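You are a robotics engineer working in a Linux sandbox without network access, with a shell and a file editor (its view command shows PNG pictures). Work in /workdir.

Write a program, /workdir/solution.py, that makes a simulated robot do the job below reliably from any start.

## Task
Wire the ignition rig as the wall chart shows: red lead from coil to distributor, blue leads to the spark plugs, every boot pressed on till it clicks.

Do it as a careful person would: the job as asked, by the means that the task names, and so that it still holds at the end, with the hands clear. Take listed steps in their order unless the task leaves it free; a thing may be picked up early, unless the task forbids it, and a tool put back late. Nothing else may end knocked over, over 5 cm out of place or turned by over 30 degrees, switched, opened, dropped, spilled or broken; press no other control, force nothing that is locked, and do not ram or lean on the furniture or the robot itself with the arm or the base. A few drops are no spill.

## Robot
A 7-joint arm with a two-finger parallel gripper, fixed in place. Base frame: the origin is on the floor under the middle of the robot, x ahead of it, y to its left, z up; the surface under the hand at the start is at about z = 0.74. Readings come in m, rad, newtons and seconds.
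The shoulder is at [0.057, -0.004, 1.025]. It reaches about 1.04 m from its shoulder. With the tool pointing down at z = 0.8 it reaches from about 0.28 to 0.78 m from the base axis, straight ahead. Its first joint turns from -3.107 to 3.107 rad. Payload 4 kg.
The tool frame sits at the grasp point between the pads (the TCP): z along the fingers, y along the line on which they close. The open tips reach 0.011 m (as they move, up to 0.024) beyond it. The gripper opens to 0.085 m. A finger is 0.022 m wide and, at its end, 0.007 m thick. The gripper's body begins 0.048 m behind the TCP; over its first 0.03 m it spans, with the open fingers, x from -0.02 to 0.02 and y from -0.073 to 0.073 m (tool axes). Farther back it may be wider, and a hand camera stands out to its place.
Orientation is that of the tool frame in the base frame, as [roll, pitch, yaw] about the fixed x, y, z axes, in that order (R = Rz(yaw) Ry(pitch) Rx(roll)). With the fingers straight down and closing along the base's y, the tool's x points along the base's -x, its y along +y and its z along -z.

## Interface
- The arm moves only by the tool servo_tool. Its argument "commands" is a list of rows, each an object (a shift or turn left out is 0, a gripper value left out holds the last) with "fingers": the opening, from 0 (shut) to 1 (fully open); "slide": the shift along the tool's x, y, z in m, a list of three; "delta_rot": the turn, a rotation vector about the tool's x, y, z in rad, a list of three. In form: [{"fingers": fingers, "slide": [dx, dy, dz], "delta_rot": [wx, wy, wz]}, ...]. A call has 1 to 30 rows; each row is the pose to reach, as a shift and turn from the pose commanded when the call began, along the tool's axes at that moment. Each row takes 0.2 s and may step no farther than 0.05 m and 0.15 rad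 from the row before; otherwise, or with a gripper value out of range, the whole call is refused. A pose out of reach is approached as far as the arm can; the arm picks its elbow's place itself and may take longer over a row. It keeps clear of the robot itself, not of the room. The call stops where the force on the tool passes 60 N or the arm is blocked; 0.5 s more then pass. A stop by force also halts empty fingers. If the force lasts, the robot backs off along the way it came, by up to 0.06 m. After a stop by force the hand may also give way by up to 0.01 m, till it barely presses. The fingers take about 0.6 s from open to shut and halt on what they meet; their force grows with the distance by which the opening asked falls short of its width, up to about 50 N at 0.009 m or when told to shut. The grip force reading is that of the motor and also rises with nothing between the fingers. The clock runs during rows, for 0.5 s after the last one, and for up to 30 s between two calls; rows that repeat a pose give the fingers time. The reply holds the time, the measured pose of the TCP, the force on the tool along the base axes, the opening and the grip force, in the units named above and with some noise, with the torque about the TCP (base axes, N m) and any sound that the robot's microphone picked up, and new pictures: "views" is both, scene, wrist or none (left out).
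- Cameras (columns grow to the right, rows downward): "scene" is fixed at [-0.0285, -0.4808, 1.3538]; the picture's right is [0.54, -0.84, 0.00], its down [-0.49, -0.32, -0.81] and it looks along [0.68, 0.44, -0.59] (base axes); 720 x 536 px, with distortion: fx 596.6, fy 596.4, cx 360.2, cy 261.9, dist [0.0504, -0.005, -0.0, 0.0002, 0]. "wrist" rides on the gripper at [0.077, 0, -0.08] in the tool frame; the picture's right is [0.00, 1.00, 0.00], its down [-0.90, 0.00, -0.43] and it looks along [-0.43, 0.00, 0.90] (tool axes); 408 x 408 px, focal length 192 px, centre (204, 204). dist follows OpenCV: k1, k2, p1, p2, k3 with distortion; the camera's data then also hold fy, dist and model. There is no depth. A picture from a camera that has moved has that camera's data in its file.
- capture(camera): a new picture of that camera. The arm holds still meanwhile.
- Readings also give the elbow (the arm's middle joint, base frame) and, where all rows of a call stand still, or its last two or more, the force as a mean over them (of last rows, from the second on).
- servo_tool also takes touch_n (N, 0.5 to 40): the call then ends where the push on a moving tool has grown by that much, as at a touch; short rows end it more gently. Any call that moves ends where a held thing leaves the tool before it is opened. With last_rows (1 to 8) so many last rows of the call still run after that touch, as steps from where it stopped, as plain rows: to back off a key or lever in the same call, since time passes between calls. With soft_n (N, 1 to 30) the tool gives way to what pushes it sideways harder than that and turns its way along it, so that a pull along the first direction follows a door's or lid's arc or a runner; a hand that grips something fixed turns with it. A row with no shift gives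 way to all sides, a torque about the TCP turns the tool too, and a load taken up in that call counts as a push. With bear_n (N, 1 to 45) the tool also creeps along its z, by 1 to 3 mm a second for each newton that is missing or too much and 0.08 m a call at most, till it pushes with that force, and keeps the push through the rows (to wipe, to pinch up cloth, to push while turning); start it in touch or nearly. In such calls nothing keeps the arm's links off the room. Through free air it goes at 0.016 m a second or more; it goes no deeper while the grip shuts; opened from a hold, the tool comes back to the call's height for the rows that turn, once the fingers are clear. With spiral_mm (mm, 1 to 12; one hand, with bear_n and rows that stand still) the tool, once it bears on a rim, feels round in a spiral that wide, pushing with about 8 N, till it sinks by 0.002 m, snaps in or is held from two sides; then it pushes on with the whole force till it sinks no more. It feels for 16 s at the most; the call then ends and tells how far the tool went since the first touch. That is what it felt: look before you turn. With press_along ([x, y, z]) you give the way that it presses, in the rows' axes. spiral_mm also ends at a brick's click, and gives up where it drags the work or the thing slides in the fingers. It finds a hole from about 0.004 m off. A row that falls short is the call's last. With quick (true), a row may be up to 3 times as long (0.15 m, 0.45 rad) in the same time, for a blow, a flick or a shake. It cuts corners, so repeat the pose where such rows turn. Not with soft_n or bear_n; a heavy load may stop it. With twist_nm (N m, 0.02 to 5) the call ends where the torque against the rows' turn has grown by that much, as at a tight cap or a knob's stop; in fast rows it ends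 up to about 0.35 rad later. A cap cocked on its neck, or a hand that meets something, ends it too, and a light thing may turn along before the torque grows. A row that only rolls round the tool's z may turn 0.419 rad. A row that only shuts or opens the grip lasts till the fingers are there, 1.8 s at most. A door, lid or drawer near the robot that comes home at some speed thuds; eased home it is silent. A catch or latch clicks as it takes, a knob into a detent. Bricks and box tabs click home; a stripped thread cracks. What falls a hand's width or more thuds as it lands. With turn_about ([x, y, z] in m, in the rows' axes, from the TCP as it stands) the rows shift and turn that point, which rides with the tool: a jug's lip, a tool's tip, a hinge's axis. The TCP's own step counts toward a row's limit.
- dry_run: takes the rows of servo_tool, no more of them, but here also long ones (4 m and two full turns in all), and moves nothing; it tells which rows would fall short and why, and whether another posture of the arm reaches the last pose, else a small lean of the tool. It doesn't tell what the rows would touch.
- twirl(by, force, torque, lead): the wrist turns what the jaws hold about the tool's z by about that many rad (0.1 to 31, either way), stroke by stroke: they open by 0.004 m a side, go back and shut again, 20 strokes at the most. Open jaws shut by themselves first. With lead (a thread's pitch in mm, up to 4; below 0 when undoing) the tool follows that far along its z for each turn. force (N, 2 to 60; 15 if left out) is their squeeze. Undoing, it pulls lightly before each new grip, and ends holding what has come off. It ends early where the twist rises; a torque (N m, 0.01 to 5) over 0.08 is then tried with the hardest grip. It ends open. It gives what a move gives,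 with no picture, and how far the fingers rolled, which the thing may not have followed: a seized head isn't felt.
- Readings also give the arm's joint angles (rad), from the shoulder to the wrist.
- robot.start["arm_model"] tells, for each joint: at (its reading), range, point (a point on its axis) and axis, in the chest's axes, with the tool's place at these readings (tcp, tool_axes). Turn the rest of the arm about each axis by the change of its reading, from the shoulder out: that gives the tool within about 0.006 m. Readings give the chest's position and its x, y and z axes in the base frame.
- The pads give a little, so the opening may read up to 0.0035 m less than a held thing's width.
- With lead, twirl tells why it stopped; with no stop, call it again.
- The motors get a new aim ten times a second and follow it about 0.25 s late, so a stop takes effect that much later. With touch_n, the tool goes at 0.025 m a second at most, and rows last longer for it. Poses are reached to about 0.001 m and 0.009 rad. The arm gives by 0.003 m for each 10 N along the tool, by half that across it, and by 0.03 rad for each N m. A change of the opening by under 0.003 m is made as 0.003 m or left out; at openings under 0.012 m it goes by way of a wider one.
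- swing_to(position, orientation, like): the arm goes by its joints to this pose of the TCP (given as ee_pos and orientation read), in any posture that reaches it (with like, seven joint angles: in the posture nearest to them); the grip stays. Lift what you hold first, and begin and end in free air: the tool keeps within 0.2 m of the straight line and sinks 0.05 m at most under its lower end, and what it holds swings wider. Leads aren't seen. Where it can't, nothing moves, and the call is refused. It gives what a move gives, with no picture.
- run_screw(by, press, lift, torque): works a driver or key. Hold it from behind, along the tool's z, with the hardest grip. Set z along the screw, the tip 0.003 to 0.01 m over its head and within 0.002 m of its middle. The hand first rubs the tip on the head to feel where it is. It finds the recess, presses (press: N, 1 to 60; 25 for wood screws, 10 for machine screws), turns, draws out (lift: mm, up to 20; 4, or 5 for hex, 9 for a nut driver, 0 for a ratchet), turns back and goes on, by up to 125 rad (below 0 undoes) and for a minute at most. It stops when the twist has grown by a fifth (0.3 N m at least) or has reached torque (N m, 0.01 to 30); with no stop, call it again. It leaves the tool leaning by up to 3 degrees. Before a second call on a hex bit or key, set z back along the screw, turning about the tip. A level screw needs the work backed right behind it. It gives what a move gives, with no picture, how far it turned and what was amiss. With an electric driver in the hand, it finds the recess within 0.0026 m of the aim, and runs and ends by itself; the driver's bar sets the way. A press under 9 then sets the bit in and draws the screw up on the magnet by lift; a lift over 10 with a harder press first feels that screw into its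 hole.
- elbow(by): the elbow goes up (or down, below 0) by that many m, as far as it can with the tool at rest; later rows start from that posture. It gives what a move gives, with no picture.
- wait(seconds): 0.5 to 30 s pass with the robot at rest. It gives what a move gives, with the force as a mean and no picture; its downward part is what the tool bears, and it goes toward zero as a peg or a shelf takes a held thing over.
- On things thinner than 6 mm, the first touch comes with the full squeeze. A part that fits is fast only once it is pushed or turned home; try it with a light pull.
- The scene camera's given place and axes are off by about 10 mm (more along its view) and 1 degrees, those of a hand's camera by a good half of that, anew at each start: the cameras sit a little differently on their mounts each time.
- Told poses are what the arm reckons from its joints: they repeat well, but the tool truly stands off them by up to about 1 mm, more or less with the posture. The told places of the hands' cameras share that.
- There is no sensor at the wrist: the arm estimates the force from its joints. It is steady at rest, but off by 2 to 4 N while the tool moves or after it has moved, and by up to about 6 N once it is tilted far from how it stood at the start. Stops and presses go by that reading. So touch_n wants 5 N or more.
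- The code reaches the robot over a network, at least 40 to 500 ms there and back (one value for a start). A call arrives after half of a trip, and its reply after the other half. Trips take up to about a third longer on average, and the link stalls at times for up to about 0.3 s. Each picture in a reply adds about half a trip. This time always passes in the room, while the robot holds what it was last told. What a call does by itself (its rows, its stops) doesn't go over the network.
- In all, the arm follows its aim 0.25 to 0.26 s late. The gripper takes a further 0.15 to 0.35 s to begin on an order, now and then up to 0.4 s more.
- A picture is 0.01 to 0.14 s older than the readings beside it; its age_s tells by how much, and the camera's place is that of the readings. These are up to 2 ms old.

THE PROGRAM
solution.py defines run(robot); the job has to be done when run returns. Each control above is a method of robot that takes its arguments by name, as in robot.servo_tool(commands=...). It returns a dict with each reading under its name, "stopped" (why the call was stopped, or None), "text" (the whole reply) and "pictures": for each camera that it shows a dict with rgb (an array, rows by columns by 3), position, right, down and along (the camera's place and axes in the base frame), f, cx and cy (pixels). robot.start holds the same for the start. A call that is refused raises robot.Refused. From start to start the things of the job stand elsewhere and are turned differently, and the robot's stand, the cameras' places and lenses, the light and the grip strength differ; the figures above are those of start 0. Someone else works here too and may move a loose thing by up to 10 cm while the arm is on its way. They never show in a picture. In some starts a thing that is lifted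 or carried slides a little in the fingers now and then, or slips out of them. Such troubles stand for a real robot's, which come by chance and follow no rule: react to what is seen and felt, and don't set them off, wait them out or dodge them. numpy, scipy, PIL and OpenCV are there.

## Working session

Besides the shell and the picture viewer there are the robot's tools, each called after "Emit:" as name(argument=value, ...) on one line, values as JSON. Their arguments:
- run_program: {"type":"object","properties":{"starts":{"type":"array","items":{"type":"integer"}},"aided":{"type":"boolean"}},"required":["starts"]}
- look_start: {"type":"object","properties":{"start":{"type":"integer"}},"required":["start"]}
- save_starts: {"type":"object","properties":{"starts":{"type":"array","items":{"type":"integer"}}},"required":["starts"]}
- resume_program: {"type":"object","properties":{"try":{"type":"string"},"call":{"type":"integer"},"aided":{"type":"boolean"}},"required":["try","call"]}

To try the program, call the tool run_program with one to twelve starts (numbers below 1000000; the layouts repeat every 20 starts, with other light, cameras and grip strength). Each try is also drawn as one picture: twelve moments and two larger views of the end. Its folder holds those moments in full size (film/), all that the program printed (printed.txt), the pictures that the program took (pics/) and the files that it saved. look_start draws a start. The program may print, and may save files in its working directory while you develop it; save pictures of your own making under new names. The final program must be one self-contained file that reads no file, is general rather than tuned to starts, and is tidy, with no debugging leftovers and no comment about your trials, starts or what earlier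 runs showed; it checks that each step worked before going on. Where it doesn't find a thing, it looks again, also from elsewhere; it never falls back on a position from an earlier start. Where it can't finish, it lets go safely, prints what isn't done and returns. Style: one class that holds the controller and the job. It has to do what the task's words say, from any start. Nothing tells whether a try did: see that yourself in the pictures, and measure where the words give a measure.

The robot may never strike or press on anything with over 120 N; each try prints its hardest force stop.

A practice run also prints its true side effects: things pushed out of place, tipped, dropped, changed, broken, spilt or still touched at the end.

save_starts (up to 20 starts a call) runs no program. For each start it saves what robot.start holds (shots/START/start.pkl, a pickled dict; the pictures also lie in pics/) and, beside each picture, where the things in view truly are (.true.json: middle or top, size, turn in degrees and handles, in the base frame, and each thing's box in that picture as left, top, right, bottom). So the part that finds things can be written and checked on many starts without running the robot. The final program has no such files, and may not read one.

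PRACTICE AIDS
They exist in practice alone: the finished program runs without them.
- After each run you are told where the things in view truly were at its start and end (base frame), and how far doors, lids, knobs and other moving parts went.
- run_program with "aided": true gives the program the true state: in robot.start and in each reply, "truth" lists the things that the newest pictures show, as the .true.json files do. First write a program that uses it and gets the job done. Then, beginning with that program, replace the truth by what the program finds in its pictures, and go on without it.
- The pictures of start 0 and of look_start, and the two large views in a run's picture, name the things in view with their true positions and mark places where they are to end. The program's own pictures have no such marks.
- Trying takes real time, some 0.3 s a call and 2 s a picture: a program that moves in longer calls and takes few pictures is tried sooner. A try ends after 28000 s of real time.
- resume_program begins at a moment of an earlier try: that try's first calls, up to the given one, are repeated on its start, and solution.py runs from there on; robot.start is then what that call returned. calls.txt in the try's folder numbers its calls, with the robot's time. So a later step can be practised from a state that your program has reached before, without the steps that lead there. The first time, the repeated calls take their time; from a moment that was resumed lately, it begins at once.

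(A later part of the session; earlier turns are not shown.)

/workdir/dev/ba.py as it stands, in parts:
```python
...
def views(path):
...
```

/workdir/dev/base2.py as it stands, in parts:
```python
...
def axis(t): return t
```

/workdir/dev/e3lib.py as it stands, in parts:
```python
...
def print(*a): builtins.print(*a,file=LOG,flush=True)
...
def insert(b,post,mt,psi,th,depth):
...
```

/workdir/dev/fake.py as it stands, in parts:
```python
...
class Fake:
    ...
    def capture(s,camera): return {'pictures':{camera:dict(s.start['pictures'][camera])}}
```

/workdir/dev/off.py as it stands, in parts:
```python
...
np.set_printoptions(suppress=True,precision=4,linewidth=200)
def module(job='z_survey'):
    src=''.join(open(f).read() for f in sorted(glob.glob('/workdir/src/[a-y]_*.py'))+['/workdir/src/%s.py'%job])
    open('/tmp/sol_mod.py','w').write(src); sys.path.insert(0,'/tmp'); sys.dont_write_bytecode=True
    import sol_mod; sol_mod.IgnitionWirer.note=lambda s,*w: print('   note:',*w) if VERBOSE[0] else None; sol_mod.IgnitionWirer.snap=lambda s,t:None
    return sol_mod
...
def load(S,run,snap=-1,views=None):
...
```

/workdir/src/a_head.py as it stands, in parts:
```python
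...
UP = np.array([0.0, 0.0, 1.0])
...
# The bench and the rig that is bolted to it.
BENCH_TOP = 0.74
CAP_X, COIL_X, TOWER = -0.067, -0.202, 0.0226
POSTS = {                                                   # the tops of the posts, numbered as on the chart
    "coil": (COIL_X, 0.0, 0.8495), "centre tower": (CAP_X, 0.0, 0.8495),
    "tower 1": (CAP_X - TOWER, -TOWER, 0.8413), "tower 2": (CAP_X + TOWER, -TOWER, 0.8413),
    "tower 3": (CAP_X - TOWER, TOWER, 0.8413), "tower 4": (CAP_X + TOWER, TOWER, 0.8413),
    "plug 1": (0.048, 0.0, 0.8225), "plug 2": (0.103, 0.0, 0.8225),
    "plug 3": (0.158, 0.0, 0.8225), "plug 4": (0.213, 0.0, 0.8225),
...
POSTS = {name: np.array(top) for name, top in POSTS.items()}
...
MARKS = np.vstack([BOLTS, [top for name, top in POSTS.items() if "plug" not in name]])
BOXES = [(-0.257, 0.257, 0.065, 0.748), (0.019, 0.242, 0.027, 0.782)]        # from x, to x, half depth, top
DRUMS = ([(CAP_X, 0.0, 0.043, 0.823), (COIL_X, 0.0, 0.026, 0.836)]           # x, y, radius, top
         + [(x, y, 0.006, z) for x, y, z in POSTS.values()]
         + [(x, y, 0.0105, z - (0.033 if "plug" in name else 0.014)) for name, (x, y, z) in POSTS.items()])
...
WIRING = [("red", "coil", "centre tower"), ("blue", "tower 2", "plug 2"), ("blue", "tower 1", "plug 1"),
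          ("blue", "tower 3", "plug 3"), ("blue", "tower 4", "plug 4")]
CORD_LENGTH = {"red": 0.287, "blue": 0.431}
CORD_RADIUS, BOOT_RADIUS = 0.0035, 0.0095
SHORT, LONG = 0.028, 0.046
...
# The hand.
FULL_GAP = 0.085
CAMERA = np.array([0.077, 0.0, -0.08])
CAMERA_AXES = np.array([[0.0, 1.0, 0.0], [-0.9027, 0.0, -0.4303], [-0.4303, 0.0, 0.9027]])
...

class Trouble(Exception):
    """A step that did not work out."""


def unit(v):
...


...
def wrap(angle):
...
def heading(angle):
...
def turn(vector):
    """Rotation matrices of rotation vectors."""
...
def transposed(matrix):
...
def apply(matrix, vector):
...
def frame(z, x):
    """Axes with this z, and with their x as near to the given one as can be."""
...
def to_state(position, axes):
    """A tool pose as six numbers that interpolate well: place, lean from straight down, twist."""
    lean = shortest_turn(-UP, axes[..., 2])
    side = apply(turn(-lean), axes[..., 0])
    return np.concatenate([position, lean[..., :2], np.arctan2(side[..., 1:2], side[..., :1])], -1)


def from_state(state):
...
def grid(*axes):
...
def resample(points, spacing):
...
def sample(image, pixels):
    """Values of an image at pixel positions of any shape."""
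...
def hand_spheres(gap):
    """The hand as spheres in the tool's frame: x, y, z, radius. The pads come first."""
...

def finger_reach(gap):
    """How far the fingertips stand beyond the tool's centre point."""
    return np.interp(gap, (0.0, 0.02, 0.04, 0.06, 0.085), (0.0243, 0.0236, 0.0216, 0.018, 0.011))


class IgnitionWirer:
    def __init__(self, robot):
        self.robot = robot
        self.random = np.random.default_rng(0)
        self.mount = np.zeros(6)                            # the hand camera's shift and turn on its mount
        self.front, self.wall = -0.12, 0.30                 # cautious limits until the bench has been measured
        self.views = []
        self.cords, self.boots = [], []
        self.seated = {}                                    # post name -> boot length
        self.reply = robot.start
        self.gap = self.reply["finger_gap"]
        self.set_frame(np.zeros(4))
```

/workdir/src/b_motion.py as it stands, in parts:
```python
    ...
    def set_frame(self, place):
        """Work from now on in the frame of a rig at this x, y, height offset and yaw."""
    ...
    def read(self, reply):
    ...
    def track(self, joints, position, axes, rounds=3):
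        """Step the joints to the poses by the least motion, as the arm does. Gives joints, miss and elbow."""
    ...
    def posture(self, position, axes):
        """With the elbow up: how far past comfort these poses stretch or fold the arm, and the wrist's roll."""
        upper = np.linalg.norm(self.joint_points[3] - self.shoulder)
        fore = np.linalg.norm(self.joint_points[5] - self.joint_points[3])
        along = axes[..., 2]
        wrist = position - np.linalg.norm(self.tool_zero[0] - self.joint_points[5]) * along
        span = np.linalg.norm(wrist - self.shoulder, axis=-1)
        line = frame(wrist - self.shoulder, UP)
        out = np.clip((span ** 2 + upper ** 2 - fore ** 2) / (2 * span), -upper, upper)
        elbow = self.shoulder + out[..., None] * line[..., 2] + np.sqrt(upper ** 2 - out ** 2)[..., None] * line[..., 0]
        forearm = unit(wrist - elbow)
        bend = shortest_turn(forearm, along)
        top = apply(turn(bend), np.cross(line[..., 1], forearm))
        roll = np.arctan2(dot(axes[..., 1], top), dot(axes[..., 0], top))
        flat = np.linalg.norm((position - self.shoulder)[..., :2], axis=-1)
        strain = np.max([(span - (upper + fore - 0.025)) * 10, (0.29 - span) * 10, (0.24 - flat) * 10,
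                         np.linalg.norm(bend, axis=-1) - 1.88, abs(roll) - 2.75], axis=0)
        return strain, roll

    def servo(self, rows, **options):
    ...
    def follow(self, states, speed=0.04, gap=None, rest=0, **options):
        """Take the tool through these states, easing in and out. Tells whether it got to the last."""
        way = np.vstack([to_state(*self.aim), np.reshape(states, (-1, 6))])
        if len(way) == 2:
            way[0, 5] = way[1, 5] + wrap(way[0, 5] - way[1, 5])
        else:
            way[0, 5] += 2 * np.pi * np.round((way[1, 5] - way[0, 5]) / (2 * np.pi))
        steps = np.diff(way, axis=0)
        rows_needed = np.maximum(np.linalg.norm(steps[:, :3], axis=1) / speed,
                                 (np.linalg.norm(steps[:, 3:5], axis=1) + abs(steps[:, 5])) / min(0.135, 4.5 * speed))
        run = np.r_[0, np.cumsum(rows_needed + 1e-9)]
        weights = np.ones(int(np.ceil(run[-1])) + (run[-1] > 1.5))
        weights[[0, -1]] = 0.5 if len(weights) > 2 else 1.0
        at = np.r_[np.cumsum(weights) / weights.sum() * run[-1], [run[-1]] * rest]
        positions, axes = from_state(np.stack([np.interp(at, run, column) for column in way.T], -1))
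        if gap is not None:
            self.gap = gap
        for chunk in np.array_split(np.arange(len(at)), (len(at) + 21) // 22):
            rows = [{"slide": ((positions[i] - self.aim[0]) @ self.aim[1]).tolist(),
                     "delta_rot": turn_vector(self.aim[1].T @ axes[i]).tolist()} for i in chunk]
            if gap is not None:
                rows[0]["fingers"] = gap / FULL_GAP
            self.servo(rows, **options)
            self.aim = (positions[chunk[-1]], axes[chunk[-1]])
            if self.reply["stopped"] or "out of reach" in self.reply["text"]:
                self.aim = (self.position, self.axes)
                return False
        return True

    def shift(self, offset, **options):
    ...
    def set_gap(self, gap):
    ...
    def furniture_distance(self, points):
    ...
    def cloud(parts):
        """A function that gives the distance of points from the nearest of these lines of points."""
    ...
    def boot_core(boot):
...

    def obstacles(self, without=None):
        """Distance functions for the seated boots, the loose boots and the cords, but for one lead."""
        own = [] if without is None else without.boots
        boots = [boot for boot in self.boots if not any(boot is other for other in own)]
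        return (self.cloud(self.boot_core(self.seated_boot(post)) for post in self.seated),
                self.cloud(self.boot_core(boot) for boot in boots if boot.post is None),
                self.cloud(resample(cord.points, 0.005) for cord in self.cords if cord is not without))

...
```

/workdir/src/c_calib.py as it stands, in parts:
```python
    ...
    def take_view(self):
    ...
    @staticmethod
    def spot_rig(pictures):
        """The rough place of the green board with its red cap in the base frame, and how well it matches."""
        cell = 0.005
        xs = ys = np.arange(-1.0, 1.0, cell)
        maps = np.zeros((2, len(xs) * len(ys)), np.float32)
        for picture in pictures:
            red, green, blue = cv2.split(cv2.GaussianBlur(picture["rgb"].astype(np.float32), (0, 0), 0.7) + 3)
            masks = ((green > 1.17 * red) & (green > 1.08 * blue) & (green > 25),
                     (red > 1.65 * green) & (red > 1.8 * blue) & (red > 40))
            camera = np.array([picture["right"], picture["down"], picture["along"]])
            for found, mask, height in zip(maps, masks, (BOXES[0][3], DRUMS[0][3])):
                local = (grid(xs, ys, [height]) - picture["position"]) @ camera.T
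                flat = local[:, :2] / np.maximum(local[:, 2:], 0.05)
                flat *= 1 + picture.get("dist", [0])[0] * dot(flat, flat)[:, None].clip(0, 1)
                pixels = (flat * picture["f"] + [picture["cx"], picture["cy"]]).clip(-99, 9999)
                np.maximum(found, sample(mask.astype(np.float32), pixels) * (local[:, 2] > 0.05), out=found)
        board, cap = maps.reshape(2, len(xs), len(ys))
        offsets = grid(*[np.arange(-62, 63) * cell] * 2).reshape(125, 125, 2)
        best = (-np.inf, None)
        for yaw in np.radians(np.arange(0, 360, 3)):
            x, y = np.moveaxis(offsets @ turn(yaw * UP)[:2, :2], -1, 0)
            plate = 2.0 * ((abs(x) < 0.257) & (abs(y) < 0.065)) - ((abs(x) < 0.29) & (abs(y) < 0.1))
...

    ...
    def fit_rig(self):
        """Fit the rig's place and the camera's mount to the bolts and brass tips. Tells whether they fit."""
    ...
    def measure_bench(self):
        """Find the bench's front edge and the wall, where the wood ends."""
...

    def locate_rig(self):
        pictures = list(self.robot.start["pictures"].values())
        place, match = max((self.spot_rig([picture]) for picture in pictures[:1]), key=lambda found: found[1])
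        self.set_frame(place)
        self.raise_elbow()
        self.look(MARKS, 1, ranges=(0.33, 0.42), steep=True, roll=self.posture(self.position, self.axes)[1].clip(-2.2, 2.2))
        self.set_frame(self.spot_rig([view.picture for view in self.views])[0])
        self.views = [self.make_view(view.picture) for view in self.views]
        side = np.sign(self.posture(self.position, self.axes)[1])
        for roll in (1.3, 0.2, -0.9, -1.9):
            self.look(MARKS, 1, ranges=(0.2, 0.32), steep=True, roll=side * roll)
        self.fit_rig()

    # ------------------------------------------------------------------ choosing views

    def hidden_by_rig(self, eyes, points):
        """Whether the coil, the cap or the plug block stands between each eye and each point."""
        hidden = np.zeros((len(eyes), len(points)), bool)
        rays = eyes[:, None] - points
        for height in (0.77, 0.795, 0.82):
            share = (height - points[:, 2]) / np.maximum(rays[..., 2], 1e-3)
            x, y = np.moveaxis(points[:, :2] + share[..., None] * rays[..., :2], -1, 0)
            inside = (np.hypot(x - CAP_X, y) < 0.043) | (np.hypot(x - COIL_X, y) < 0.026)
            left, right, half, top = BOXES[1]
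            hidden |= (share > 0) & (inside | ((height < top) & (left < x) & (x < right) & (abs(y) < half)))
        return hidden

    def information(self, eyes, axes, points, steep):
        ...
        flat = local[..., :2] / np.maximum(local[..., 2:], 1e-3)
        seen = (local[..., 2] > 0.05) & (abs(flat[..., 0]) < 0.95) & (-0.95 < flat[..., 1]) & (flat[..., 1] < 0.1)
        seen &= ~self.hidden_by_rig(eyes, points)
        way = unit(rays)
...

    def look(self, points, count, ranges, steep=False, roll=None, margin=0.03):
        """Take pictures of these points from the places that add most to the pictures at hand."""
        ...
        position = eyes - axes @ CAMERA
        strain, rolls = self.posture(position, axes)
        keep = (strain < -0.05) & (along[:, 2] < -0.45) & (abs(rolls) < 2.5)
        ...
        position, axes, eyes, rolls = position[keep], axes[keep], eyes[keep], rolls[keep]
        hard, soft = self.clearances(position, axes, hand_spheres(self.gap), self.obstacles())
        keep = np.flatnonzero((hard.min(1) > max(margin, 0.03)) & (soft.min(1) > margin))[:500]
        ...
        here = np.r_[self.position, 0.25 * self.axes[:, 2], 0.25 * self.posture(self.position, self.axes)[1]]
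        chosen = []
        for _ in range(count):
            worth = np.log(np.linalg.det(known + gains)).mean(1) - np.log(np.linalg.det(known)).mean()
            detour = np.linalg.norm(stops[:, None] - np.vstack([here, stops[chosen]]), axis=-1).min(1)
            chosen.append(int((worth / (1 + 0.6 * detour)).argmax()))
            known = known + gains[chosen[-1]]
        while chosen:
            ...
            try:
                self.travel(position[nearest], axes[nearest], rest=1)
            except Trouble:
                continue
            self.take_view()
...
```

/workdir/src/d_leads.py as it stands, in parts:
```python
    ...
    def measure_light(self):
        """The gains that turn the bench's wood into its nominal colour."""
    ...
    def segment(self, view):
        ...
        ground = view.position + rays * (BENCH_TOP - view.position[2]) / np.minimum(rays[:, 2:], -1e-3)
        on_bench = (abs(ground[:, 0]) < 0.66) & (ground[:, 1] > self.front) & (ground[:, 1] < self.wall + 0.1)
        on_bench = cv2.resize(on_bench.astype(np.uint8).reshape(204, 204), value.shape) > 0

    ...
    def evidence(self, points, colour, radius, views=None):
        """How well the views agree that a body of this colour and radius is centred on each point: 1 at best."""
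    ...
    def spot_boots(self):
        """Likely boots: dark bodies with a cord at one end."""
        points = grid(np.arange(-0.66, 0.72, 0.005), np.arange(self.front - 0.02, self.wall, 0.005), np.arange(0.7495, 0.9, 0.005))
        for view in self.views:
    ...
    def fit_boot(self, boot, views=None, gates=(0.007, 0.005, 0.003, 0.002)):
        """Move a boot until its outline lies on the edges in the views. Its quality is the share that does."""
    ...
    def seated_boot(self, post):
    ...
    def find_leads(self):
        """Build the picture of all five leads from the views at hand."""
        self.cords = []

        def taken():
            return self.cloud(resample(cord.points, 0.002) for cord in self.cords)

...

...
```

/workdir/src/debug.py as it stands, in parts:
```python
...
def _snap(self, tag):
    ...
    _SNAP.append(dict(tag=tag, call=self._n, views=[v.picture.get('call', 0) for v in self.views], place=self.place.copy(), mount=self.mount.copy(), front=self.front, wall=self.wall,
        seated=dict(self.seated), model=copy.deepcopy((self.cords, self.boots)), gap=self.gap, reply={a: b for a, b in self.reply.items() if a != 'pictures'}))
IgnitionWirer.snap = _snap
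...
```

View /tmp/m.png

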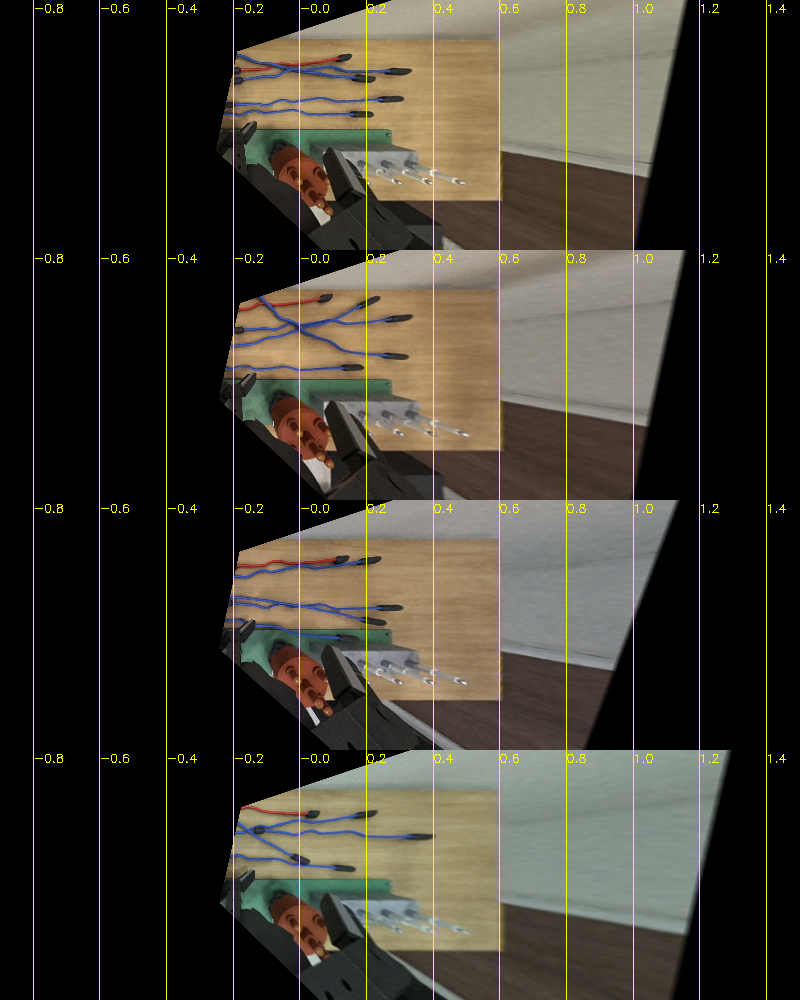

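```bash
cd /workdir && python3 - <<'E'
p='/workdir/src/a_head.py'; s=open(p).read()
s=s.replace("BENCH_TOP = 0.74\n","BENCH_TOP, BENCH_END = 0.74, 0.59\n")
s=s.replace('''def finger_reach(gap):''','''def holds(length):
    """Ways to hold a boot, as tool poses in a frame at its mouth: z along its axis, x towards the hand."""
    slant, side, depth = grid(np.radians([28, 34, 42, 50, 60, 70, 80, 90]), (1, -1), (0.005, 0.0075, 0.011)).T
    slant, side, depth = (column[(side > 0) | (slant > 0.85)] for column in (slant, side, depth))
    sine, cosine, zero = np.sin(slant), np.cos(slant), np.zeros_like(slant)
    axes = frame(np.c_[-sine, zero, cosine], side[:, None] * np.c_[cosine, zero, sine])
    corner = np.c_[-depth, zero, -0.022 * sine - (0.012 if length == LONG else 0.001)]
    offsets = corner - apply(axes, np.c_[-0.011 * side, zero, zero + finger_reach(GRIP_GAP)])
    costs = 130 * (0.011 - depth) + 0.4 * abs(slant - 0.65) + 0.2 * (side < 0)
    return Record(offset=offsets, axes=axes, cost=costs, depth=depth)


def held_pose(hold, mouth, axes):
    """The tool's pose for a boot's pose."""
    return mouth + apply(axes, hold.offset), axes @ hold.axes


def arch(start, start_way, end, end_way, length):
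    """The rough shape of a stiff cord that leaves its two ends in these directions."""
    t = np.linspace(0, 1, 40)[:, None]
    handles = np.linspace(0.02, 0.7 * length, 20)[:, None, None]
    curves = ((1 - t) ** 3 * start + 3 * (1 - t) ** 2 * t * (start + handles * start_way)
              + 3 * (1 - t) * t ** 2 * (end + handles * end_way) + t ** 3 * end)
    return curves[abs(np.linalg.norm(np.diff(curves, axis=1), axis=2).sum(1) - length).argmin()]


def azimuth(v):
    return np.arctan2(v[..., 1], v[..., 0])


def finger_reach(gap):''')
s=s.replace("FULL_GAP = 0.085\n","FULL_GAP, GRIP_GAP, RELEASE_GAP = 0.085, 0.0176, 0.029\n")
s=s.replace("np.arctan2(side[..., 1:2], side[..., :1])","azimuth(side)[..., None]")
s=s.replace('''        self.seated = {}                                    # post name -> boot length
''','''        self.guesses = []                                   # where a cord that has not been seen yet may be
        self.seated = []                                    # the posts that have their boot
''')
s=s.replace("class Trouble(Exception):",'''BARE_TOOL = Record(offset=np.zeros(3), axes=np.eye(3))


class Trouble(Exception):''').replace("free\n\n\nBARE_TOOL","free\nBARE_TOOL")
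open(p,'w').write(s)

p='/workdir/src/b_motion.py'; s=open(p).read()
s=s.replace('''"""With the elbow up: how far past comfort these poses stretch or fold the arm, and the wrist's roll."""''','''"""With the elbow up: how far past comfort these poses stretch or fold the arm, the wrist's roll, the elbow."""''')
s=s.replace("(span - (upper + fore - 0.025)) * 10","(span - (upper + fore - 0.017)) * 10").replace("        return strain, roll\n","        return strain, roll, elbow\n")
i=s.index("    def obstacles(self"); 
s=s[:i]+'''    def obstacles(self, boot=None, cord=None):
        """Distance functions for the seated boots, the loose boots and the cords, but for this boot or lead."""
        skipped = [boot] + (cord.boots if cord else [])
        loose = [other for other in self.boots if other.post is None and not any(other is own for own in skipped)]
        lines = [other.points for other in self.cords if other is not cord] + self.guesses
        return (self.cloud(self.boot_core(self.seated_boot(post)) for post in self.seated),
                self.cloud(self.boot_core(other) for other in loose),
                self.cloud(resample(line, 0.004) for line in lines))

    def clearances(self, position, axes, spheres, obstacles):
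        """For each pose, and each sphere and the forearm: the gap to what is fixed, and to what gives way."""
        wrist = position - 0.31 * axes[..., 2]
        forearm = wrist[..., None, :] + np.array([[0.15], [0.3], [0.5]]) * (self.posture(position, axes)[2] - wrist)[..., None, :]
        centres = np.concatenate([position[..., None, :] + spheres[:, :3] @ transposed(axes), forearm], -2)
        radii = np.r_[spheres[:, 3], [0.055] * 3]
        seated, loose, cords = obstacles
        hard = np.minimum(self.furniture_distance(centres), seated(centres) - BOOT_RADIUS)
        soft = np.minimum(loose(centres) - BOOT_RADIUS, cords(centres) - CORD_RADIUS)
        return hard - radii, soft - radii

    def plan_route(self, start, goals, spheres, obstacles, hold=BARE_TOOL, penalty=None):
        """Tool states on the best way found from the start to one of the goals, or None.

        Start and goals are states of the tool, or of the boot if a hold is given.
        """
        count = 80
        ways = np.zeros((count, 4, 6))
        ways[:, 0], ways[:, 3] = start, goals[np.arange(count) % len(goals)]
        boldness = np.clip(np.linspace(-0.05, 1, count), 0, 1)[:, None]
        shares = np.sort(self.random.uniform(-0.3, 1.3, (count, 2, 2)), axis=1).clip(0, 1)
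        ways[:, 1:3] = start + np.repeat(shares, 3, axis=2) * (ways[:, 3:] - start)
        ways[:, 1:3, 2] += boldness * self.random.uniform(0.0, 0.35, (count, 1))
        ways[:, 1:3, :2] += boldness[..., None] * self.random.normal(0, 0.07, (count, 2, 2))
        outward = unit((ways[:, 1:3, :3] - self.shoulder) * [1, 1, 0])
        ways[:, 1:3, 3:5] += (boldness * self.random.uniform(-0.2, 0.7, (count, 2)))[..., None] * outward[..., 1::-1] * [1, -1]
        for spread in (1.0, 0.6, 0.4, 0.0):
            states, cost, risk = self.rate_ways(ways, spheres, obstacles, hold)
            if penalty:
                risk = risk + penalty(states)
            order = np.argsort(cost + risk)
            if risk[order[0]] < 0.05 or not spread:
                break
            ways = np.tile(ways[order[:8]], (count // 8, 1, 1))
            ways[8:, 1:3] += spread * self.random.normal(0, [0.035, 0.035, 0.035, 0.15, 0.15, 0.25], (count - 8, 2, 6))
        self.note("   route", round(cost[order[0]], 2), round(risk[order[0]], 2), spread)
        if risk[order[0]] > 50:
            return None
        route = to_state(*held_pose(hold, *from_state(states[order[0]])))
        route[:, 5] = np.unwrap(route[:, 5])
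        return route

    def rate_ways(self, ways, spheres, obstacles, hold):
        """Closely spaced states along each way, its effort, and its risk, which is over 100 if it cannot be gone."""
        legs = np.diff(ways, axis=1)
        lengths = np.linalg.norm(legs[..., :3], axis=-1) + 0.2 * np.linalg.norm(legs[..., 3:], axis=-1) + 1e-6
        run = np.c_[np.zeros(len(ways)), np.cumsum(lengths, axis=1)]
        steps = np.linspace(0, 1, int(np.clip(np.median(run[:, -1]) / 0.02, 12, 60)))
        states = transposed(np.array([[np.interp(steps * r[-1], r, column) for column in way.T] for r, way in zip(run, ways)]))
        position, axes = held_pose(hold, *from_state(states))

        hard, soft = self.clearances(position, axes, spheres, obstacles)
        ends = np.minimum(hard[:, :1], hard[:, -1:])
        fault = np.clip(np.minimum(ends - 0.002, 0.008) - hard, 0, None).max((1, 2))
        closeness = 200 * np.clip(np.minimum(ends, 0.03) - hard, 0, None).max(-1)
        closeness += 400 * np.clip(np.clip(np.minimum(soft[:, :1], soft[:, -1:]), 0.006, 0.022) - soft, 0, None).max(-1)
        joints = np.tile(self.joints, (len(ways), 1))
        for step in range(1, len(steps)):
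            joints, miss, elbow = self.track(joints, position[:, step], axes[:, step])
            fault = np.max([fault, miss - 0.012, 0.1 - self.furniture_distance(elbow)], axis=0)
        fault = np.maximum(fault, self.track(joints, position[:, -1], axes[:, -1])[1] - 0.002)
        effort = run[:, -1] + ways[..., 2].max(1) + 1.5 * np.clip(abs(joints[:, [4, 6]]) - [1.8, 2.6], 0, None).sum(1)
        return states, effort, closeness.mean(1) * run[:, -1] + (fault > 0) * (100 + 1000 * fault)

    def raise_elbow(self):
        if abs(self.joints[2]) > 0.7:
            try:
                self.read(self.robot.elbow(by=0.3))
            except self.robot.Refused:
                pass

    def travel(self, position, axes, gap=None, rest=0):
        """Take the empty hand to this pose."""
        spheres = hand_spheres(max(self.gap, gap or 0))
        for attempt in range(3):
            start, goals = to_state(*self.aim), np.tile(to_state(position, axes), (2, 1))
            twist = wrap(goals[0, 5] - start[5])
            goals[:, 5] = start[5] + twist - [0, np.copysign(2 * np.pi, twist)]
            route = self.plan_route(start, goals, spheres, self.obstacles())
            if route is not None and self.follow(route, speed=0.048, gap=gap, rest=rest):
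                return
            if attempt == 0:
                self.raise_elbow()
        raise Trouble("no way to a pose")
'''
s=s.replace('''        if len(way) == 2:
            way[0, 5] = way[1, 5] + wrap(way[0, 5] - way[1, 5])
        else:
            way[0, 5] += 2 * np.pi * np.round((way[1, 5] - way[0, 5]) / (2 * np.pi))
''','''        way[:, 5] = np.unwrap(way[:, 5])
''').replace('''        route = to_state(*held_pose(hold, *from_state(states[order[0]])))
        route[:, 5] = np.unwrap(route[:, 5])
        return route
''','''        return to_state(*held_pose(hold, *from_state(states[order[0]])))
''')
open(p,'w').write(s)

p='/workdir/src/c_calib.py'; s=open(p).read()
s=s.replace('''    def spot_rig(pictures):
        """The rough place of the green board with its red cap in the base frame, and how well it matches."""
        cell = 0.005
        xs = ys = np.arange(-1.0, 1.0, cell)
        maps = np.zeros((2, len(xs) * len(ys)), np.float32)
''','''    def spot_rig(pictures, near=None):
        """The rough place of the green board with its red cap in the base frame, and how well it matches."""
        cell = 0.005
        xs, ys = (np.arange(-1.0, 1.0, cell),) * 2 if near is None else near[:2, None] + np.arange(-0.36, 0.36, cell)
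        yaws = np.radians(np.arange(0, 360, 3)) if near is None else near[3] + np.radians(np.arange(-10, 11))
        maps, counts = np.zeros((2, 2, len(xs) * len(ys)), np.float32)
''')
s=s.replace('''            for found, mask, height in zip(maps, masks, (BOXES[0][3], DRUMS[0][3])):''','''            for found, count, mask, height in zip(maps, counts, masks, (BOXES[0][3], DRUMS[0][3])):''')
s=s.replace('''                np.maximum(found, sample(mask.astype(np.float32), pixels) * (local[:, 2] > 0.05), out=found)
        board, cap = maps.reshape(2, len(xs), len(ys))
''','''                found += sample(np.float32(mask), pixels) * (local[:, 2] > 0.05)
                count += sample(np.float32(green > 0.6 * np.median(green)), pixels) * (local[:, 2] > 0.05)
        board, cap = np.minimum(maps / np.maximum(counts, 1), 1).reshape(2, len(xs), len(ys))
''')
s=s.replace("for yaw in np.radians(np.arange(0, 360, 3)):","for yaw in yaws:")
i=s.index("    def locate_rig(self):"); j=s.index("    # ------------------------------------------------------------------ choosing views")
s=s[:i]+'''    def locate_rig(self):
        """Find the rig roughly from afar, then exactly from above, which also tells how the hand's camera sits."""
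        pictures = self.robot.start["pictures"]
        for attempt in range(4):
            place, match = max((self.spot_rig([picture]) for picture in pictures.values()), key=lambda found: found[1])
            self.note("spot", place, match)
            if match > 0.45:
                self.set_frame(place)
                self.raise_elbow()
                self.views = []
                roll = self.posture(self.position, self.axes)[1]
                self.look(MARKS, 1, ranges=(0.36, 0.45), steep=True, roll=roll.clip(-2.2, 2.2))
                for share in (1.3, 0.2, -0.9, -1.9):
                    self.look(MARKS, 1, ranges=(0.24, 0.34), steep=True, roll=np.sign(roll) * share)
                self.set_frame(self.spot_rig([view.picture for view in self.views], near=place)[0])
                for extra in (0, 3):
                    self.look(MARKS, extra, ranges=(0.2, 0.3), steep=True)
                    if self.fit_rig():
                        return self.measure_light()
            swing = turn(0.5 * (-1) ** attempt * (attempt + 1) * UP)
            place = self.shoulder + swing @ (self.position - self.shoulder)
            self.travel(np.r_[place[:2], 1.15], swing @ self.axes, rest=1)
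            pictures = {name: self.robot.capture(camera=name)["pictures"][name] for name in pictures}
        raise Trouble("the rig was not found")

'''+s[j:]
s=s.replace("(abs(flat[..., 0]) < 0.95) & (-0.95 < flat[..., 1]) & (flat[..., 1] < 0.1)","(abs(flat) < 0.92).all(-1) & (flat[..., 1] < np.where(abs(flat[..., 0]) < 0.25, 0.6, 0.1))")
s=s.replace("strain, rolls = self.posture(position, axes)","strain, rolls, _ = self.posture(position, axes)")
s=s.replace('''        chosen = []
        for _ in range(count):
            worth = np.log(np.linalg.det(known + gains)).mean(1) - np.log(np.linalg.det(known)).mean()
''','''        chosen = []
        for _ in range(count):
            worth = np.log(np.linalg.det(known + gains)).mean(1) - np.log(np.linalg.det(known)).mean()
            used = np.vstack([np.zeros(3), eyes[chosen]] + [view.position for view in self.views])
            worth *= np.minimum(np.linalg.norm(eyes[:, None] - used, axis=-1).min(1) / (0.4 * ranges[0]), 1)
''')
open(p,'w').write(s)
p='/workdir/src/d_leads.py'; s=open(p).read()
s=s.replace("np.arange(-0.66, 0.72, 0.005)","np.arange(-0.62, BENCH_END, 0.005)").replace("(abs(ground[:, 0]) < 0.66)","(abs(ground[:, 0]) < BENCH_END + 0.01)")
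s=s.replace("        self.cords = []\n\n        def taken","        self.cords, self.guesses = [], []\n\n        def taken")
open(p,'w').write(s)
p='/workdir/src/debug.py'; s=open(p).read()
s=s.replace("seated=dict(self.seated)","seated=list(self.seated), more=dict(gains=getattr(self,'gains',None), guesses=list(self.guesses))")
open(p,'w').write(s)
E
cat > src/e_handle.py <<'E'

    # ------------------------------------------------------------------ planning grips

    def rate_poses(self, position, axes, away, gaps, obstacles):
        """The risk of having the hand at these poses with these openings and of drawing it back; inf if it cannot be."""
        position, axes, away = position.reshape(-1, 3), axes.reshape(-1, 3, 3), away.reshape(-1, 3)
        strain = np.maximum(self.posture(position, axes)[0], self.posture(position + STAND_OFF * away, axes)[0])
        risk = np.where(strain < 0, 3 * np.clip(strain + 0.25, 0, None), np.inf)
        worst = np.zeros(len(risk))
        for gap, back in [(gap, 0.0) for gap in gaps] + [(max(gaps), share * STAND_OFF) for share in (0.3, 0.6, 1.0)]:
            left = np.flatnonzero(np.isfinite(risk + worst))
            hard, soft = self.clearances(position[left] + back * away[left], axes[left], hand_spheres(gap), obstacles)
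            pads, body = hard[:, :PADS].min(1, initial=1), hard[:, PADS:].min(1, initial=1)
            found = 80 * np.clip(0.015 - body, 0, None) + 50 * np.clip(0.018 - soft[:, PADS:].min(1, initial=1), 0, None)
            found += 450 * np.clip(0.003 - soft[:, :PADS].min(1, initial=1), 0, None)
            worst[left] = np.maximum(worst[left], np.where((pads > 0.0012) & (body > 0.004), found, np.inf))
        return risk + worst

    def rate_grips(self, boot):
        """For each hold and each side of a boot: the risk of taking it so, the opening, and the boot's frames."""
        ways = holds(boot.length)
        frames = frame(boot.axis, UP + [1e-3, 0, 0]) @ turn(np.radians(np.arange(0, 360, 10))[:, None] * UP)
        position, axes = held_pose(ways, boot.mouth, frames[:, None])
        away, obstacles = unit(frames[:, None, :, 0] - axes[..., 2]), self.obstacles(boot=boot)
        risks = np.array([self.rate_poses(position, axes, away, (gap, GRIP_GAP), obstacles) + extra
                          for gap, extra in OPENINGS]).reshape(len(OPENINGS), len(frames), -1)
        return Record(risk=risks.min(0) + ways.cost, gap=np.array(OPENINGS)[risks.argmin(0), 0], frames=frames,
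                      roll=self.posture(position, axes)[1])

    def far_end(self, cord, boot, post):
        """Where the tail of a lead's other boot will be once this one is on the post."""
        other = cord.boots[cord.boots[0] is boot]
        tail = other.mouth - other.length * other.axis
        if other.post:
            return tail
        return np.r_[(POSTS[post] + 0.63 * CORD_LENGTH[cord.colour] * unit((tail - POSTS[post]) * [1, 1, 0]))[:2], 0.775]

    def own_arch(self, cord, boot, post, lean=0.0):
        seat, end = self.seated_boot(post), self.far_end(cord, boot, post)
        start = seat.mouth + seat.length * UP
        way = unit(UP + lean * unit(np.cross(UP, end - start)))
        return arch(start, way, end, way, CORD_LENGTH[cord.colour])

    def rate_pressings(self, cord, boot, post):
        """For each side of the post and each hold: the risk of pressing the boot on from there."""
        frames = frame(-UP, heading(np.radians(np.arange(0, 360, 10))))
        position, axes = held_pose(holds(boot.length), self.seated_boot(post).mouth, frames[:, None])
        away = unit(frames[:, None, :, 0] - axes[..., 2])
        seated, loose, cords = self.obstacles(cord=cord)
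        own = self.cloud([resample(self.own_arch(cord, boot, post), 0.004)])
        obstacles = (seated, loose, lambda points: np.minimum(cords(points), own(points) + 0.004))
        risk = self.rate_poses(position, axes, away, (GRIP_GAP, RELEASE_GAP), obstacles).reshape(len(frames), -1)
        return Record(risk=risk, frames=frames, roll=self.posture(position, axes)[1])

    def plan_pressing(self, cord, boot, post):
        """The best way to take a boot to a post: its risk, the grip, and the sides of the post in order of merit."""
        grips, pressings = self.rate_grips(boot), self.rate_pressings(cord, boot, post)
        other = cord.boots[cord.boots[0] is boot]
        before = azimuth(other.mouth - boot.mouth)
        swing = wrap(azimuth(self.far_end(cord, boot, post) - POSTS[post]) - before)
        twists = to_state(np.tile(boot.mouth, (len(grips.frames), 1)), grips.frames)[:, 5]
        sides = azimuth(pressings.frames[..., 0])
        spin = swing + (sides - before - swing) % (2 * np.pi) - ((twists - before) % (2 * np.pi))[:, None]
        risk = grips.risk[:, None] + pressings.risk + ((0.2 if other.post else 0.04) * (spin - 1.7 * swing) ** 2)[..., None]
        orbit = wrap(azimuth(POSTS[post] - self.shoulder) - azimuth(boot.mouth - self.shoulder))
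        risk[abs(pressings.roll - grips.roll[:, None] - ROLL_SIGN * (spin[..., None] - orbit)) > 2.6] = np.inf
        roll, _, hold = np.unravel_index(risk.argmin(), risk.shape)
        order = np.argsort(risk[roll, :, hold])
        order = order[risk[roll, order, hold] < risk.min() + 2]
        plan = self.make_grip(boot, grips, roll, hold, risk.min())
        plan.spins = spin[roll, order]
        self.note("plan", post, boot.mouth, boot.axis, "risk", round(plan.risk, 2), "grip", round(grips.risk[roll, hold], 2), "slant", np.degrees(np.arccos(plan.axes[2, 2])).round(),
                  "side", np.sign(plan.axes[2, 0] + plan.axes[0, 0]), "depth", plan.depth, "gap", plan.gap, "e0", np.degrees(twists[roll]).round(), "e1", np.degrees(sides[order[:1]]).round(), "spin", np.degrees(plan.spins[:1]).round(), "swing", np.degrees(swing).round())
        return plan

    @staticmethod
    def make_grip(boot, grips, roll, hold, risk):
        ways = holds(boot.length)
        return Record(risk=risk, boot=boot, side=grips.frames[roll][:, 0], gap=grips.gap[roll, hold],
                      offset=ways.offset[hold], axes=ways.axes[hold], depth=ways.depth[hold])

    # ------------------------------------------------------------------ handling a boot

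    def boot_pose(self, grip):
        """The pose of the boot in the hand."""
        axes = self.aim[1] @ grip.axes.T
        return self.aim[0] - axes @ grip.offset, axes

    def way_out(self, grip):
        return unit(self.boot_pose(grip)[1][:, 0] - self.aim[1][:, 2])

    def check_grip(self):
        if abs(self.reply["finger_gap"] - GRIP_GAP) > 0.0025:
            raise Trouble("the boot is not between the fingers")

    def inspect(self, boot):
        """Place a boot exactly by pictures from close by. Gives those views."""
        first = len(self.views)
        self.look(self.boot_core(boot)[[0, -1]], 2, ranges=(0.13, 0.22), margin=0.025)
        self.refit(boot, first, 0.012)
        return first

    def refit(self, boot, first, slack):
        """Fit a boot anew with the latest views, once these have shown that it is still there."""
        fresh = self.views[first:]
        fitted = self.fit_boot(boot, fresh)
        there = self.evidence(self.boot_core(fitted), "dark", 0.005, fresh[-1:]).mean() if fresh else -1
        moved = np.linalg.norm(self.boot_core(fitted).mean(0) - self.boot_core(boot).mean(0))
        self.note("refit", round(fitted.quality, 2), "there", round(there, 2), "moved", round(moved * 1000, 1), "turned", np.degrees(np.arccos(min(1, fitted.axis @ boot.axis))).round(1), "doubt", round(fitted.doubt * 1000, 2))
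        if there < -0.1 or moved > slack:
            raise Trouble("the boot is not where it was")
        vars(boot).update(vars(self.fit_boot(fitted, gates=(0.003, 0.002, 0.0015))))

    def take(self, grip, first):
        """Close the fingers on a boot, after a last look from just before it."""
        boot = grip.boot

        def pose(back):
            position, axes = held_pose(grip, boot.mouth, frame(boot.axis, grip.side))
            return position + back * unit(frame(boot.axis, grip.side)[:, 0] - axes[:, 2]), axes

        self.travel(*pose(STAND_OFF), gap=grip.gap, rest=2)
        self.take_view()
        self.refit(boot, first, 0.005)
        self.grip = grip
        if not self.follow([to_state(*pose(back)) for back in (0.6 * STAND_OFF, 0.008)], speed=0.012, touch_n=None):
            raise Trouble("the hand was stopped before the boot")
        self.follow(to_state(*pose(0.0)), speed=0.004, touch_n=8)
        short = (self.position - pose(0.0)[0]) @ frame(boot.axis, grip.side)[:, 0]
        self.note("at boot", (self.position - pose(0.0)[0]) * 1000, self.force)
        if short > grip.depth - 0.0025:
            raise Trouble("something is under the fingers")
        grip.offset = (self.aim[0] - boot.mouth) @ frame(boot.axis, grip.side)
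        self.set_gap(0.0)
        self.note("closed", self.reply["finger_gap"], self.reply["gripper_force"], self.force)
        self.check_grip()

    def carry(self, cord, grip, goals):
        """Lift the held boot and take it to the first of these states that can be reached."""
        start = to_state(*self.boot_pose(grip)) + [0, 0, 0.035, 0, 0, 0]
        stub = np.linspace(0.009, grip.boot.length + 0.05, 9)
        centres = (-stub[:, None] * UP - grip.offset) @ grip.axes
        spheres = np.vstack([hand_spheres(GRIP_GAP), np.c_[centres, np.where(stub < grip.boot.length, BOOT_RADIUS, CORD_RADIUS)]])
        other = cord.boots[cord.boots[0] is grip.boot]

        def pull(states):
            mouths, axes = from_state(states)
            span = mouths - (grip.boot.length + 0.04) * axes[..., 2] - (other.mouth + (other.length + 0.04) * UP)
            slack = CORD_LENGTH[cord.colour] - 0.11 - np.linalg.norm(span, axis=-1)
            return 300 * np.clip(np.minimum(slack[:, :1], 0) - slack, 0, None).max(1)

        for goal in goals:
            route = self.plan_route(start, goal[None], spheres, self.obstacles(cord=cord), grip, pull if other.post else None)
            if route is not None:
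                grip.route = np.vstack([to_state(*self.aim), route])
                self.guesses = []
                arrived = self.follow(grip.route, speed=0.025, rest=1)
                self.check_grip()
                if not arrived:
                    raise Trouble("the hand was stopped on its way")
                return
        raise Trouble("no way to carry the boot")

    def press_on(self, grip, post):
        """Press the held boot onto the post below it. Tells whether it clicked."""
        side = self.boot_pose(grip)[1]
        for force in (35, 45):
            self.follow(to_state(*held_pose(grip, POSTS[post] + 0.003 * UP, side)), speed=0.008, rest=1)
            self.check_grip()
            self.take_view()
            self.servo([{}] * 4, bear_n=force, spiral_mm=5, press_along=(-UP @ self.aim[1]).tolist())
            self.aim = (self.position, self.axes)
            self.note("pressed", post, ((self.boot_pose(grip)[0] - self.seated_boot(post).mouth) * 1000).round(1), self.reply.get("heard"), self.reply.get("the tool went since the first touch"), self.force, self.reply["finger_gap"])
            if "snap" in str(self.reply.get("heard")):
                return True
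            self.check_grip()
            self.shift((POSTS[post][2] + 0.008 - self.boot_pose(grip)[0][2]) * UP, speed=0.008)
        return False

    def let_go(self):
        """Open the fingers and draw the hand back."""
        grip, self.grip = self.grip, None
        if grip is not None:
            self.set_gap(max(RELEASE_GAP, self.gap))
            self.shift(STAND_OFF * self.way_out(grip), speed=0.015)

    def connect(self, cord, boot, post):
        """Take a boot and press it onto its post."""
        first = self.inspect(boot)
        grip = self.plan_pressing(cord, boot, post)
        if not np.isfinite(grip.risk):
            raise Trouble("the boot cannot be taken to its post")
        self.snap("take " + post)
        self.take(grip, first)
        twist = to_state(*self.boot_pose(grip))[5]
        self.carry(cord, grip, [np.r_[POSTS[post] + 0.022 * UP, 0, 0, twist + spin] for spin in grip.spins[:8:2]])
        self.guesses = [self.own_arch(cord, boot, post, lean) for lean in np.linspace(-0.4, 0.4, 5)]
        self.cords = [other for other in self.cords if other is not cord]
        self.boots = [other for other in self.boots if not any(other is own for own in cord.boots)]
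        if not self.press_on(grip, post):
            self.follow(grip.route[::-1], speed=0.025)
            raise Trouble("the boot did not click")
        self.seated.append(post)
        self.let_go()

    def pull_out(self, cord):
        """Draw a lead by one boot to the free end of the bench."""
        boot = max(cord.boots, key=lambda end: end.length + 0.001 * end.axis[0])
        first = self.inspect(boot)
        grips, ways = self.rate_grips(boot), holds(boot.length)
        lanes = grid(np.arange(0.09, self.wall - 0.07, 0.02), np.radians([-12, -6, 0, 6, 12]))
        mouths = np.c_[np.full(len(lanes), BENCH_END - 0.03), lanes[:, 0], np.full(len(lanes), BENCH_TOP + BOOT_RADIUS + 0.001)]
        frames = frame(heading(lanes[:, 1]), UP)
        position, axes = held_pose(ways, mouths[:, None], frames[:, None])
        obstacles = self.obstacles(cord=cord)
        laying = self.rate_poses(position, axes, unit(UP - axes[..., 2]), (RELEASE_GAP,), obstacles).reshape(len(lanes), -1)
        ends = mouths - (CORD_LENGTH[cord.colour] + 0.055) * frames[..., 2]
        room = np.minimum(obstacles[1](ends), obstacles[2](ends))
        laying += (40 * np.clip(0.04 - room, 0, None) + 200 * (ends[:, 1] - 0.2) ** 2)[:, None]
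        risk = grips.risk[:, None] + laying
        roll, lane, hold = np.unravel_index(risk.argmin(), risk.shape)
        grip = self.make_grip(boot, grips, roll, hold, risk.min())
        self.note("pull out", boot.mouth, "risk", risk.min(), "to", mouths[lane], ends[lane], "slant", np.degrees(np.arccos(grip.axes[2, 2])).round())
        if not np.isfinite(grip.risk):
            raise Trouble("the lead cannot be drawn out")
        self.snap("pull")
        self.take(grip, first)
        goal = to_state(mouths[lane] + [-0.04, 0, 0.12], frames[lane])
        twist = to_state(*self.boot_pose(grip))[5]
        goal[5] = twist + wrap(goal[5] - twist)
        self.shift(0.08 * UP, speed=0.02)
        self.check_grip()
        self.carry(cord, grip, [goal])
        self.follow(to_state(*held_pose(grip, mouths[lane] + 0.008 * UP, frames[lane])), speed=0.02)
        self.shift(-0.008 * UP, speed=0.004, touch_n=8)
        self.cords = [other for other in self.cords if other is not cord]
        self.guesses = [np.array([mouths[lane], ends[lane]])]
        self.let_go()
E
cat > src/z_job.py <<'E'

    # ------------------------------------------------------------------ the job

    def note(self, *words):
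        pass

    def survey(self):
        """Look the bench over until all five leads are seen well."""
        bench = grid(np.arange(-0.45, 0.5, 0.1), np.arange(-0.06, 0.33, 0.09), [0.75])
        lines = [cord.points for cord in self.cords] + self.guesses[len(self.guesses) // 2:][:1] * 3
        points = np.vstack([resample(line, 0.07) for line in lines]) if lines else bench
        self.views = []
        self.look(points, 5 if lines else 6, ranges=(0.26, 0.45), margin=0.05, gap=FULL_GAP)
        for attempt in range(4):
            self.find_leads()
            weak = [cord.points[::6] for cord in self.cords if cord.score < 0.55]
            weak += [boot.mouth[None] for boot in self.boots if boot.quality < 0.35]
            weak += [bench] * (len(self.cords) < len(WIRING))
            self.snap("survey")
            if not weak or attempt == 2:
                return
            self.look(np.vstack(weak), 2, ranges=(0.18, 0.35), margin=0.04)

    def lies_over(self, cord, other):
        """Whether a loose lead lies on top of another."""
        upper, lower = (np.vstack([resample(lead.points, 0.002)] + [self.boot_core(boot) for boot in lead.boots])
                        for lead in (cord, other))
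        gaps = upper[:, None] - lower
        heights = gaps[np.linalg.norm(gaps[..., :2], axis=-1) < 0.005][:, 2]
        return cord is not other and len(heights) > 0 and heights.mean() > 0.001

    def start_lead(self, colour, post):
        """Put the first boot of a free lead on its post, or draw a lead out so that this can be done."""
        loose = [cord for cord in self.cords if not cord.boots[0].post]
        covers = [[other for other in loose if self.lies_over(other, cord)] for cord in loose]
        choices = []
        for cord, over in zip(loose, covers):
            if cord.colour == colour:
                for boot in cord.boots:
                    if boot.length == SHORT:
                        risk = self.plan_pressing(cord, boot, post).risk + 2 * max(0, 0.6 - boot.quality)
                        choices.append((min(risk, 3.0) + 4 * len(over) + 0.01 * min(risk, 50), risk, cord, boot, over))
        if not choices:
            raise Trouble(f"no free {colour} lead was found")
        _, risk, cord, boot, over = min(choices, key=lambda choice: choice[0])
        self.note("choice", boot.mouth, risk, len(over), [round(c[0], 2) for c in choices])
        if over:
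            self.pull_out(min(over, key=lambda lead: sum(self.lies_over(other, lead) for other in loose)))
        elif risk > 3.0 and colour == "blue" and boot.mouth[0] < 0.0 or not np.isfinite(risk):
            self.pull_out(cord)
        else:
            self.connect(cord, boot, post)

    def work(self):
        self.locate_rig()
        troubles = 0
        for colour, first, second in WIRING:
            while second not in self.seated and troubles < 4:
                try:
                    self.survey()
                    if self.wall == 0.30:
                        self.measure_bench()
                    if first in self.seated:
                        cord = next(cord for cord in self.cords if cord.boots[0].post == first)
                        self.connect(cord, cord.boots[1], second)
                    else:
                        self.start_lead(colour, first)
                except Trouble as trouble:
                    self.note("TROUBLE", trouble)
                    self.snap("trouble")
                    troubles += 1
                    self.let_go()
        self.survey()
        print("seated", len(self.seated), "troubles", troubles)


def run(robot):
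    IgnitionWirer(robot).work()
E
python3 - <<'E'
p='/workdir/src/a_head.py'; s=open(p).read()
s=s.replace("CAMERA = np.array([0.077","""OPENINGS = [(0.036, 0.0), (0.028, 0.3)]                     # openings to take a boot with, and their risk
STAND_OFF = 0.05                                            # from this far the hand goes straight to a boot
PADS = 18                                                   # so many of the hand's spheres make up the pads
ROLL_SIGN = 1
CAMERA = np.array([0.077""")
s=s.replace("        self.reply = robot.start\n","        self.grip = None\n        self.reply = robot.start\n")
open(p,'w').write(s)
p='/workdir/src/c_calib.py'; s=open(p).read()
s=s.replace("roll=None, margin=0.03):","roll=None, margin=0.03, gap=None):").replace("self.travel(position[nearest], axes[nearest], rest=1)","self.travel(position[nearest], axes[nearest], rest=1)\n                if gap and self.gap != gap:\n                    self.set_gap(gap)").replace("hand_spheres(self.gap), self.obstacles())","hand_spheres(gap or self.gap), self.obstacles())")
open(p,'w').write(s)
p='/workdir/src/e_handle.py'; s=open(p).read()
s=s.replace(", touch_n=None","")
open(p,'w').write(s)
E
sed -i "s/def module(job='z_survey')/def module(job='z_job')/" dev/off.py
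cat > /tmp/t5.py <<'E'
import sys; sys.path.insert(0,'/workdir/dev'); from off import *
S=module()
w,L,pics=load(S,'007_start9'); w.seated=[]
for a in (0,0.5,1.0): print(a,w.posture(np.array([0.2,0,0.9]),S.frame(-S.UP,S.heading(np.array(2.0+a))))[1])
for i in range(20):
    st=pickle.load(open('/workdir/shots/%d/start.pkl'%i,'rb')); print(i,[(w.spot_rig([p])[0].round(2),round(w.spot_rig([p])[1],2)) for p in st['pictures'].values()])
E
python3 /tmp/t5.py
```

```text
0 0.08604443278734097
0.5 0.5860444327873409
1.0 1.086044432787341
0 [(array([ 0.49, -0.09,  0.  ,  3.93]), 0.58), (array([ 0.49, -0.08,  0.  ,  3.93]), 0.59)]
1 [(array([ 0.35, -0.33,  0.  ,  3.14]), 0.71), (array([ 0.32, -0.35,  0.  ,  3.14]), 0.6)]
2 [(array([ 0.45, -0.1 ,  0.  ,  3.93]), 0.59), (array([ 0.45, -0.12,  0.  ,  3.93]), 0.62)]
3 [(array([ 0.48, -0.07,  0.  ,  3.93]), 0.66), (array([ 0.46, -0.09,  0.  ,  3.98]), 0.4)]
4 [(array([ 0.33, -0.34,  0.  ,  3.14]), 0.61), (array([ 0.33, -0.35,  0.  ,  3.14]), 0.56)]
5 [(array([ 0.29, -0.36,  0.  ,  3.14]), 0.57), (array([ 0.29, -0.34,  0.  ,  3.14]), 0.46)]
6 [(array([ 0.51, -0.07,  0.  ,  3.93]), 0.69), (array([ 0.51, -0.06,  0.  ,  3.93]), 0.6)]
7 [(array([0.34, 0.27, 0.  , 4.71]), 0.64), (array([0.36, 0.28, 0.  , 4.71]), 0.64)]
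8 [(array([0.35, 0.39, 0.  , 4.71]), 0.65), (array([0.35, 0.38, 0.  , 4.71]), 0.63)]
9 [(array([ 0.61, -0.04,  0.  ,  3.93]), 0.71), (array([ 0.58, -0.04,  0.  ,  3.93]), 0.57)]
10 [(array([ 0.51, -0.09,  0.  ,  3.93]), 0.62), (array([ 0.48, -0.08,  0.  ,  3.93]), 0.57)]
11 [(array([0.35, 0.28, 0.  , 4.71]), 0.64), (array([0.35, 0.29, 0.  , 4.71]), 0.54)]
12 [(array([ 0.53, -0.05,  0.  ,  3.93]), 0.67), (array([ 0.53, -0.05,  0.  ,  3.93]), 0.63)]
13 [(array([ 0.57, -0.08,  0.  ,  3.93]), 0.68), (array([ 0.56, -0.08,  0.  ,  3.93]), 0.63)]
14 [(array([ 0.56, -0.01,  0.  ,  3.93]), 0.66), (array([ 0.55, -0.01,  0.  ,  3.93]), 0.52)]
15 [(array([ 0.34, -0.28,  0.  ,  3.19]), 0.62), (array([ 0.33, -0.29,  0.  ,  3.14]), 0.46)]
16 [(array([ 0.53, -0.1 ,  0.  ,  3.93]), 0.66), (array([ 0.55, -0.07,  0.  ,  3.93]), 0.65)]
17 [(array([ 0.53, -0.02,  0.  ,  3.93]), 0.72), (array([ 0.52, -0.05,  0.  ,  3.93]), 0.7)]
18 [(array([ 0.6 , -0.02,  0.  ,  3.93]), 0.63), (array([ 0.58, -0.05,  0.  ,  3.93]), 0.61)]
19 [(array([ 0.55, -0.1 ,  0.  ,  3.93]), 0.58), (array([ 0.54, -0.09,  0.  ,  3.93]), 0.52)]
```

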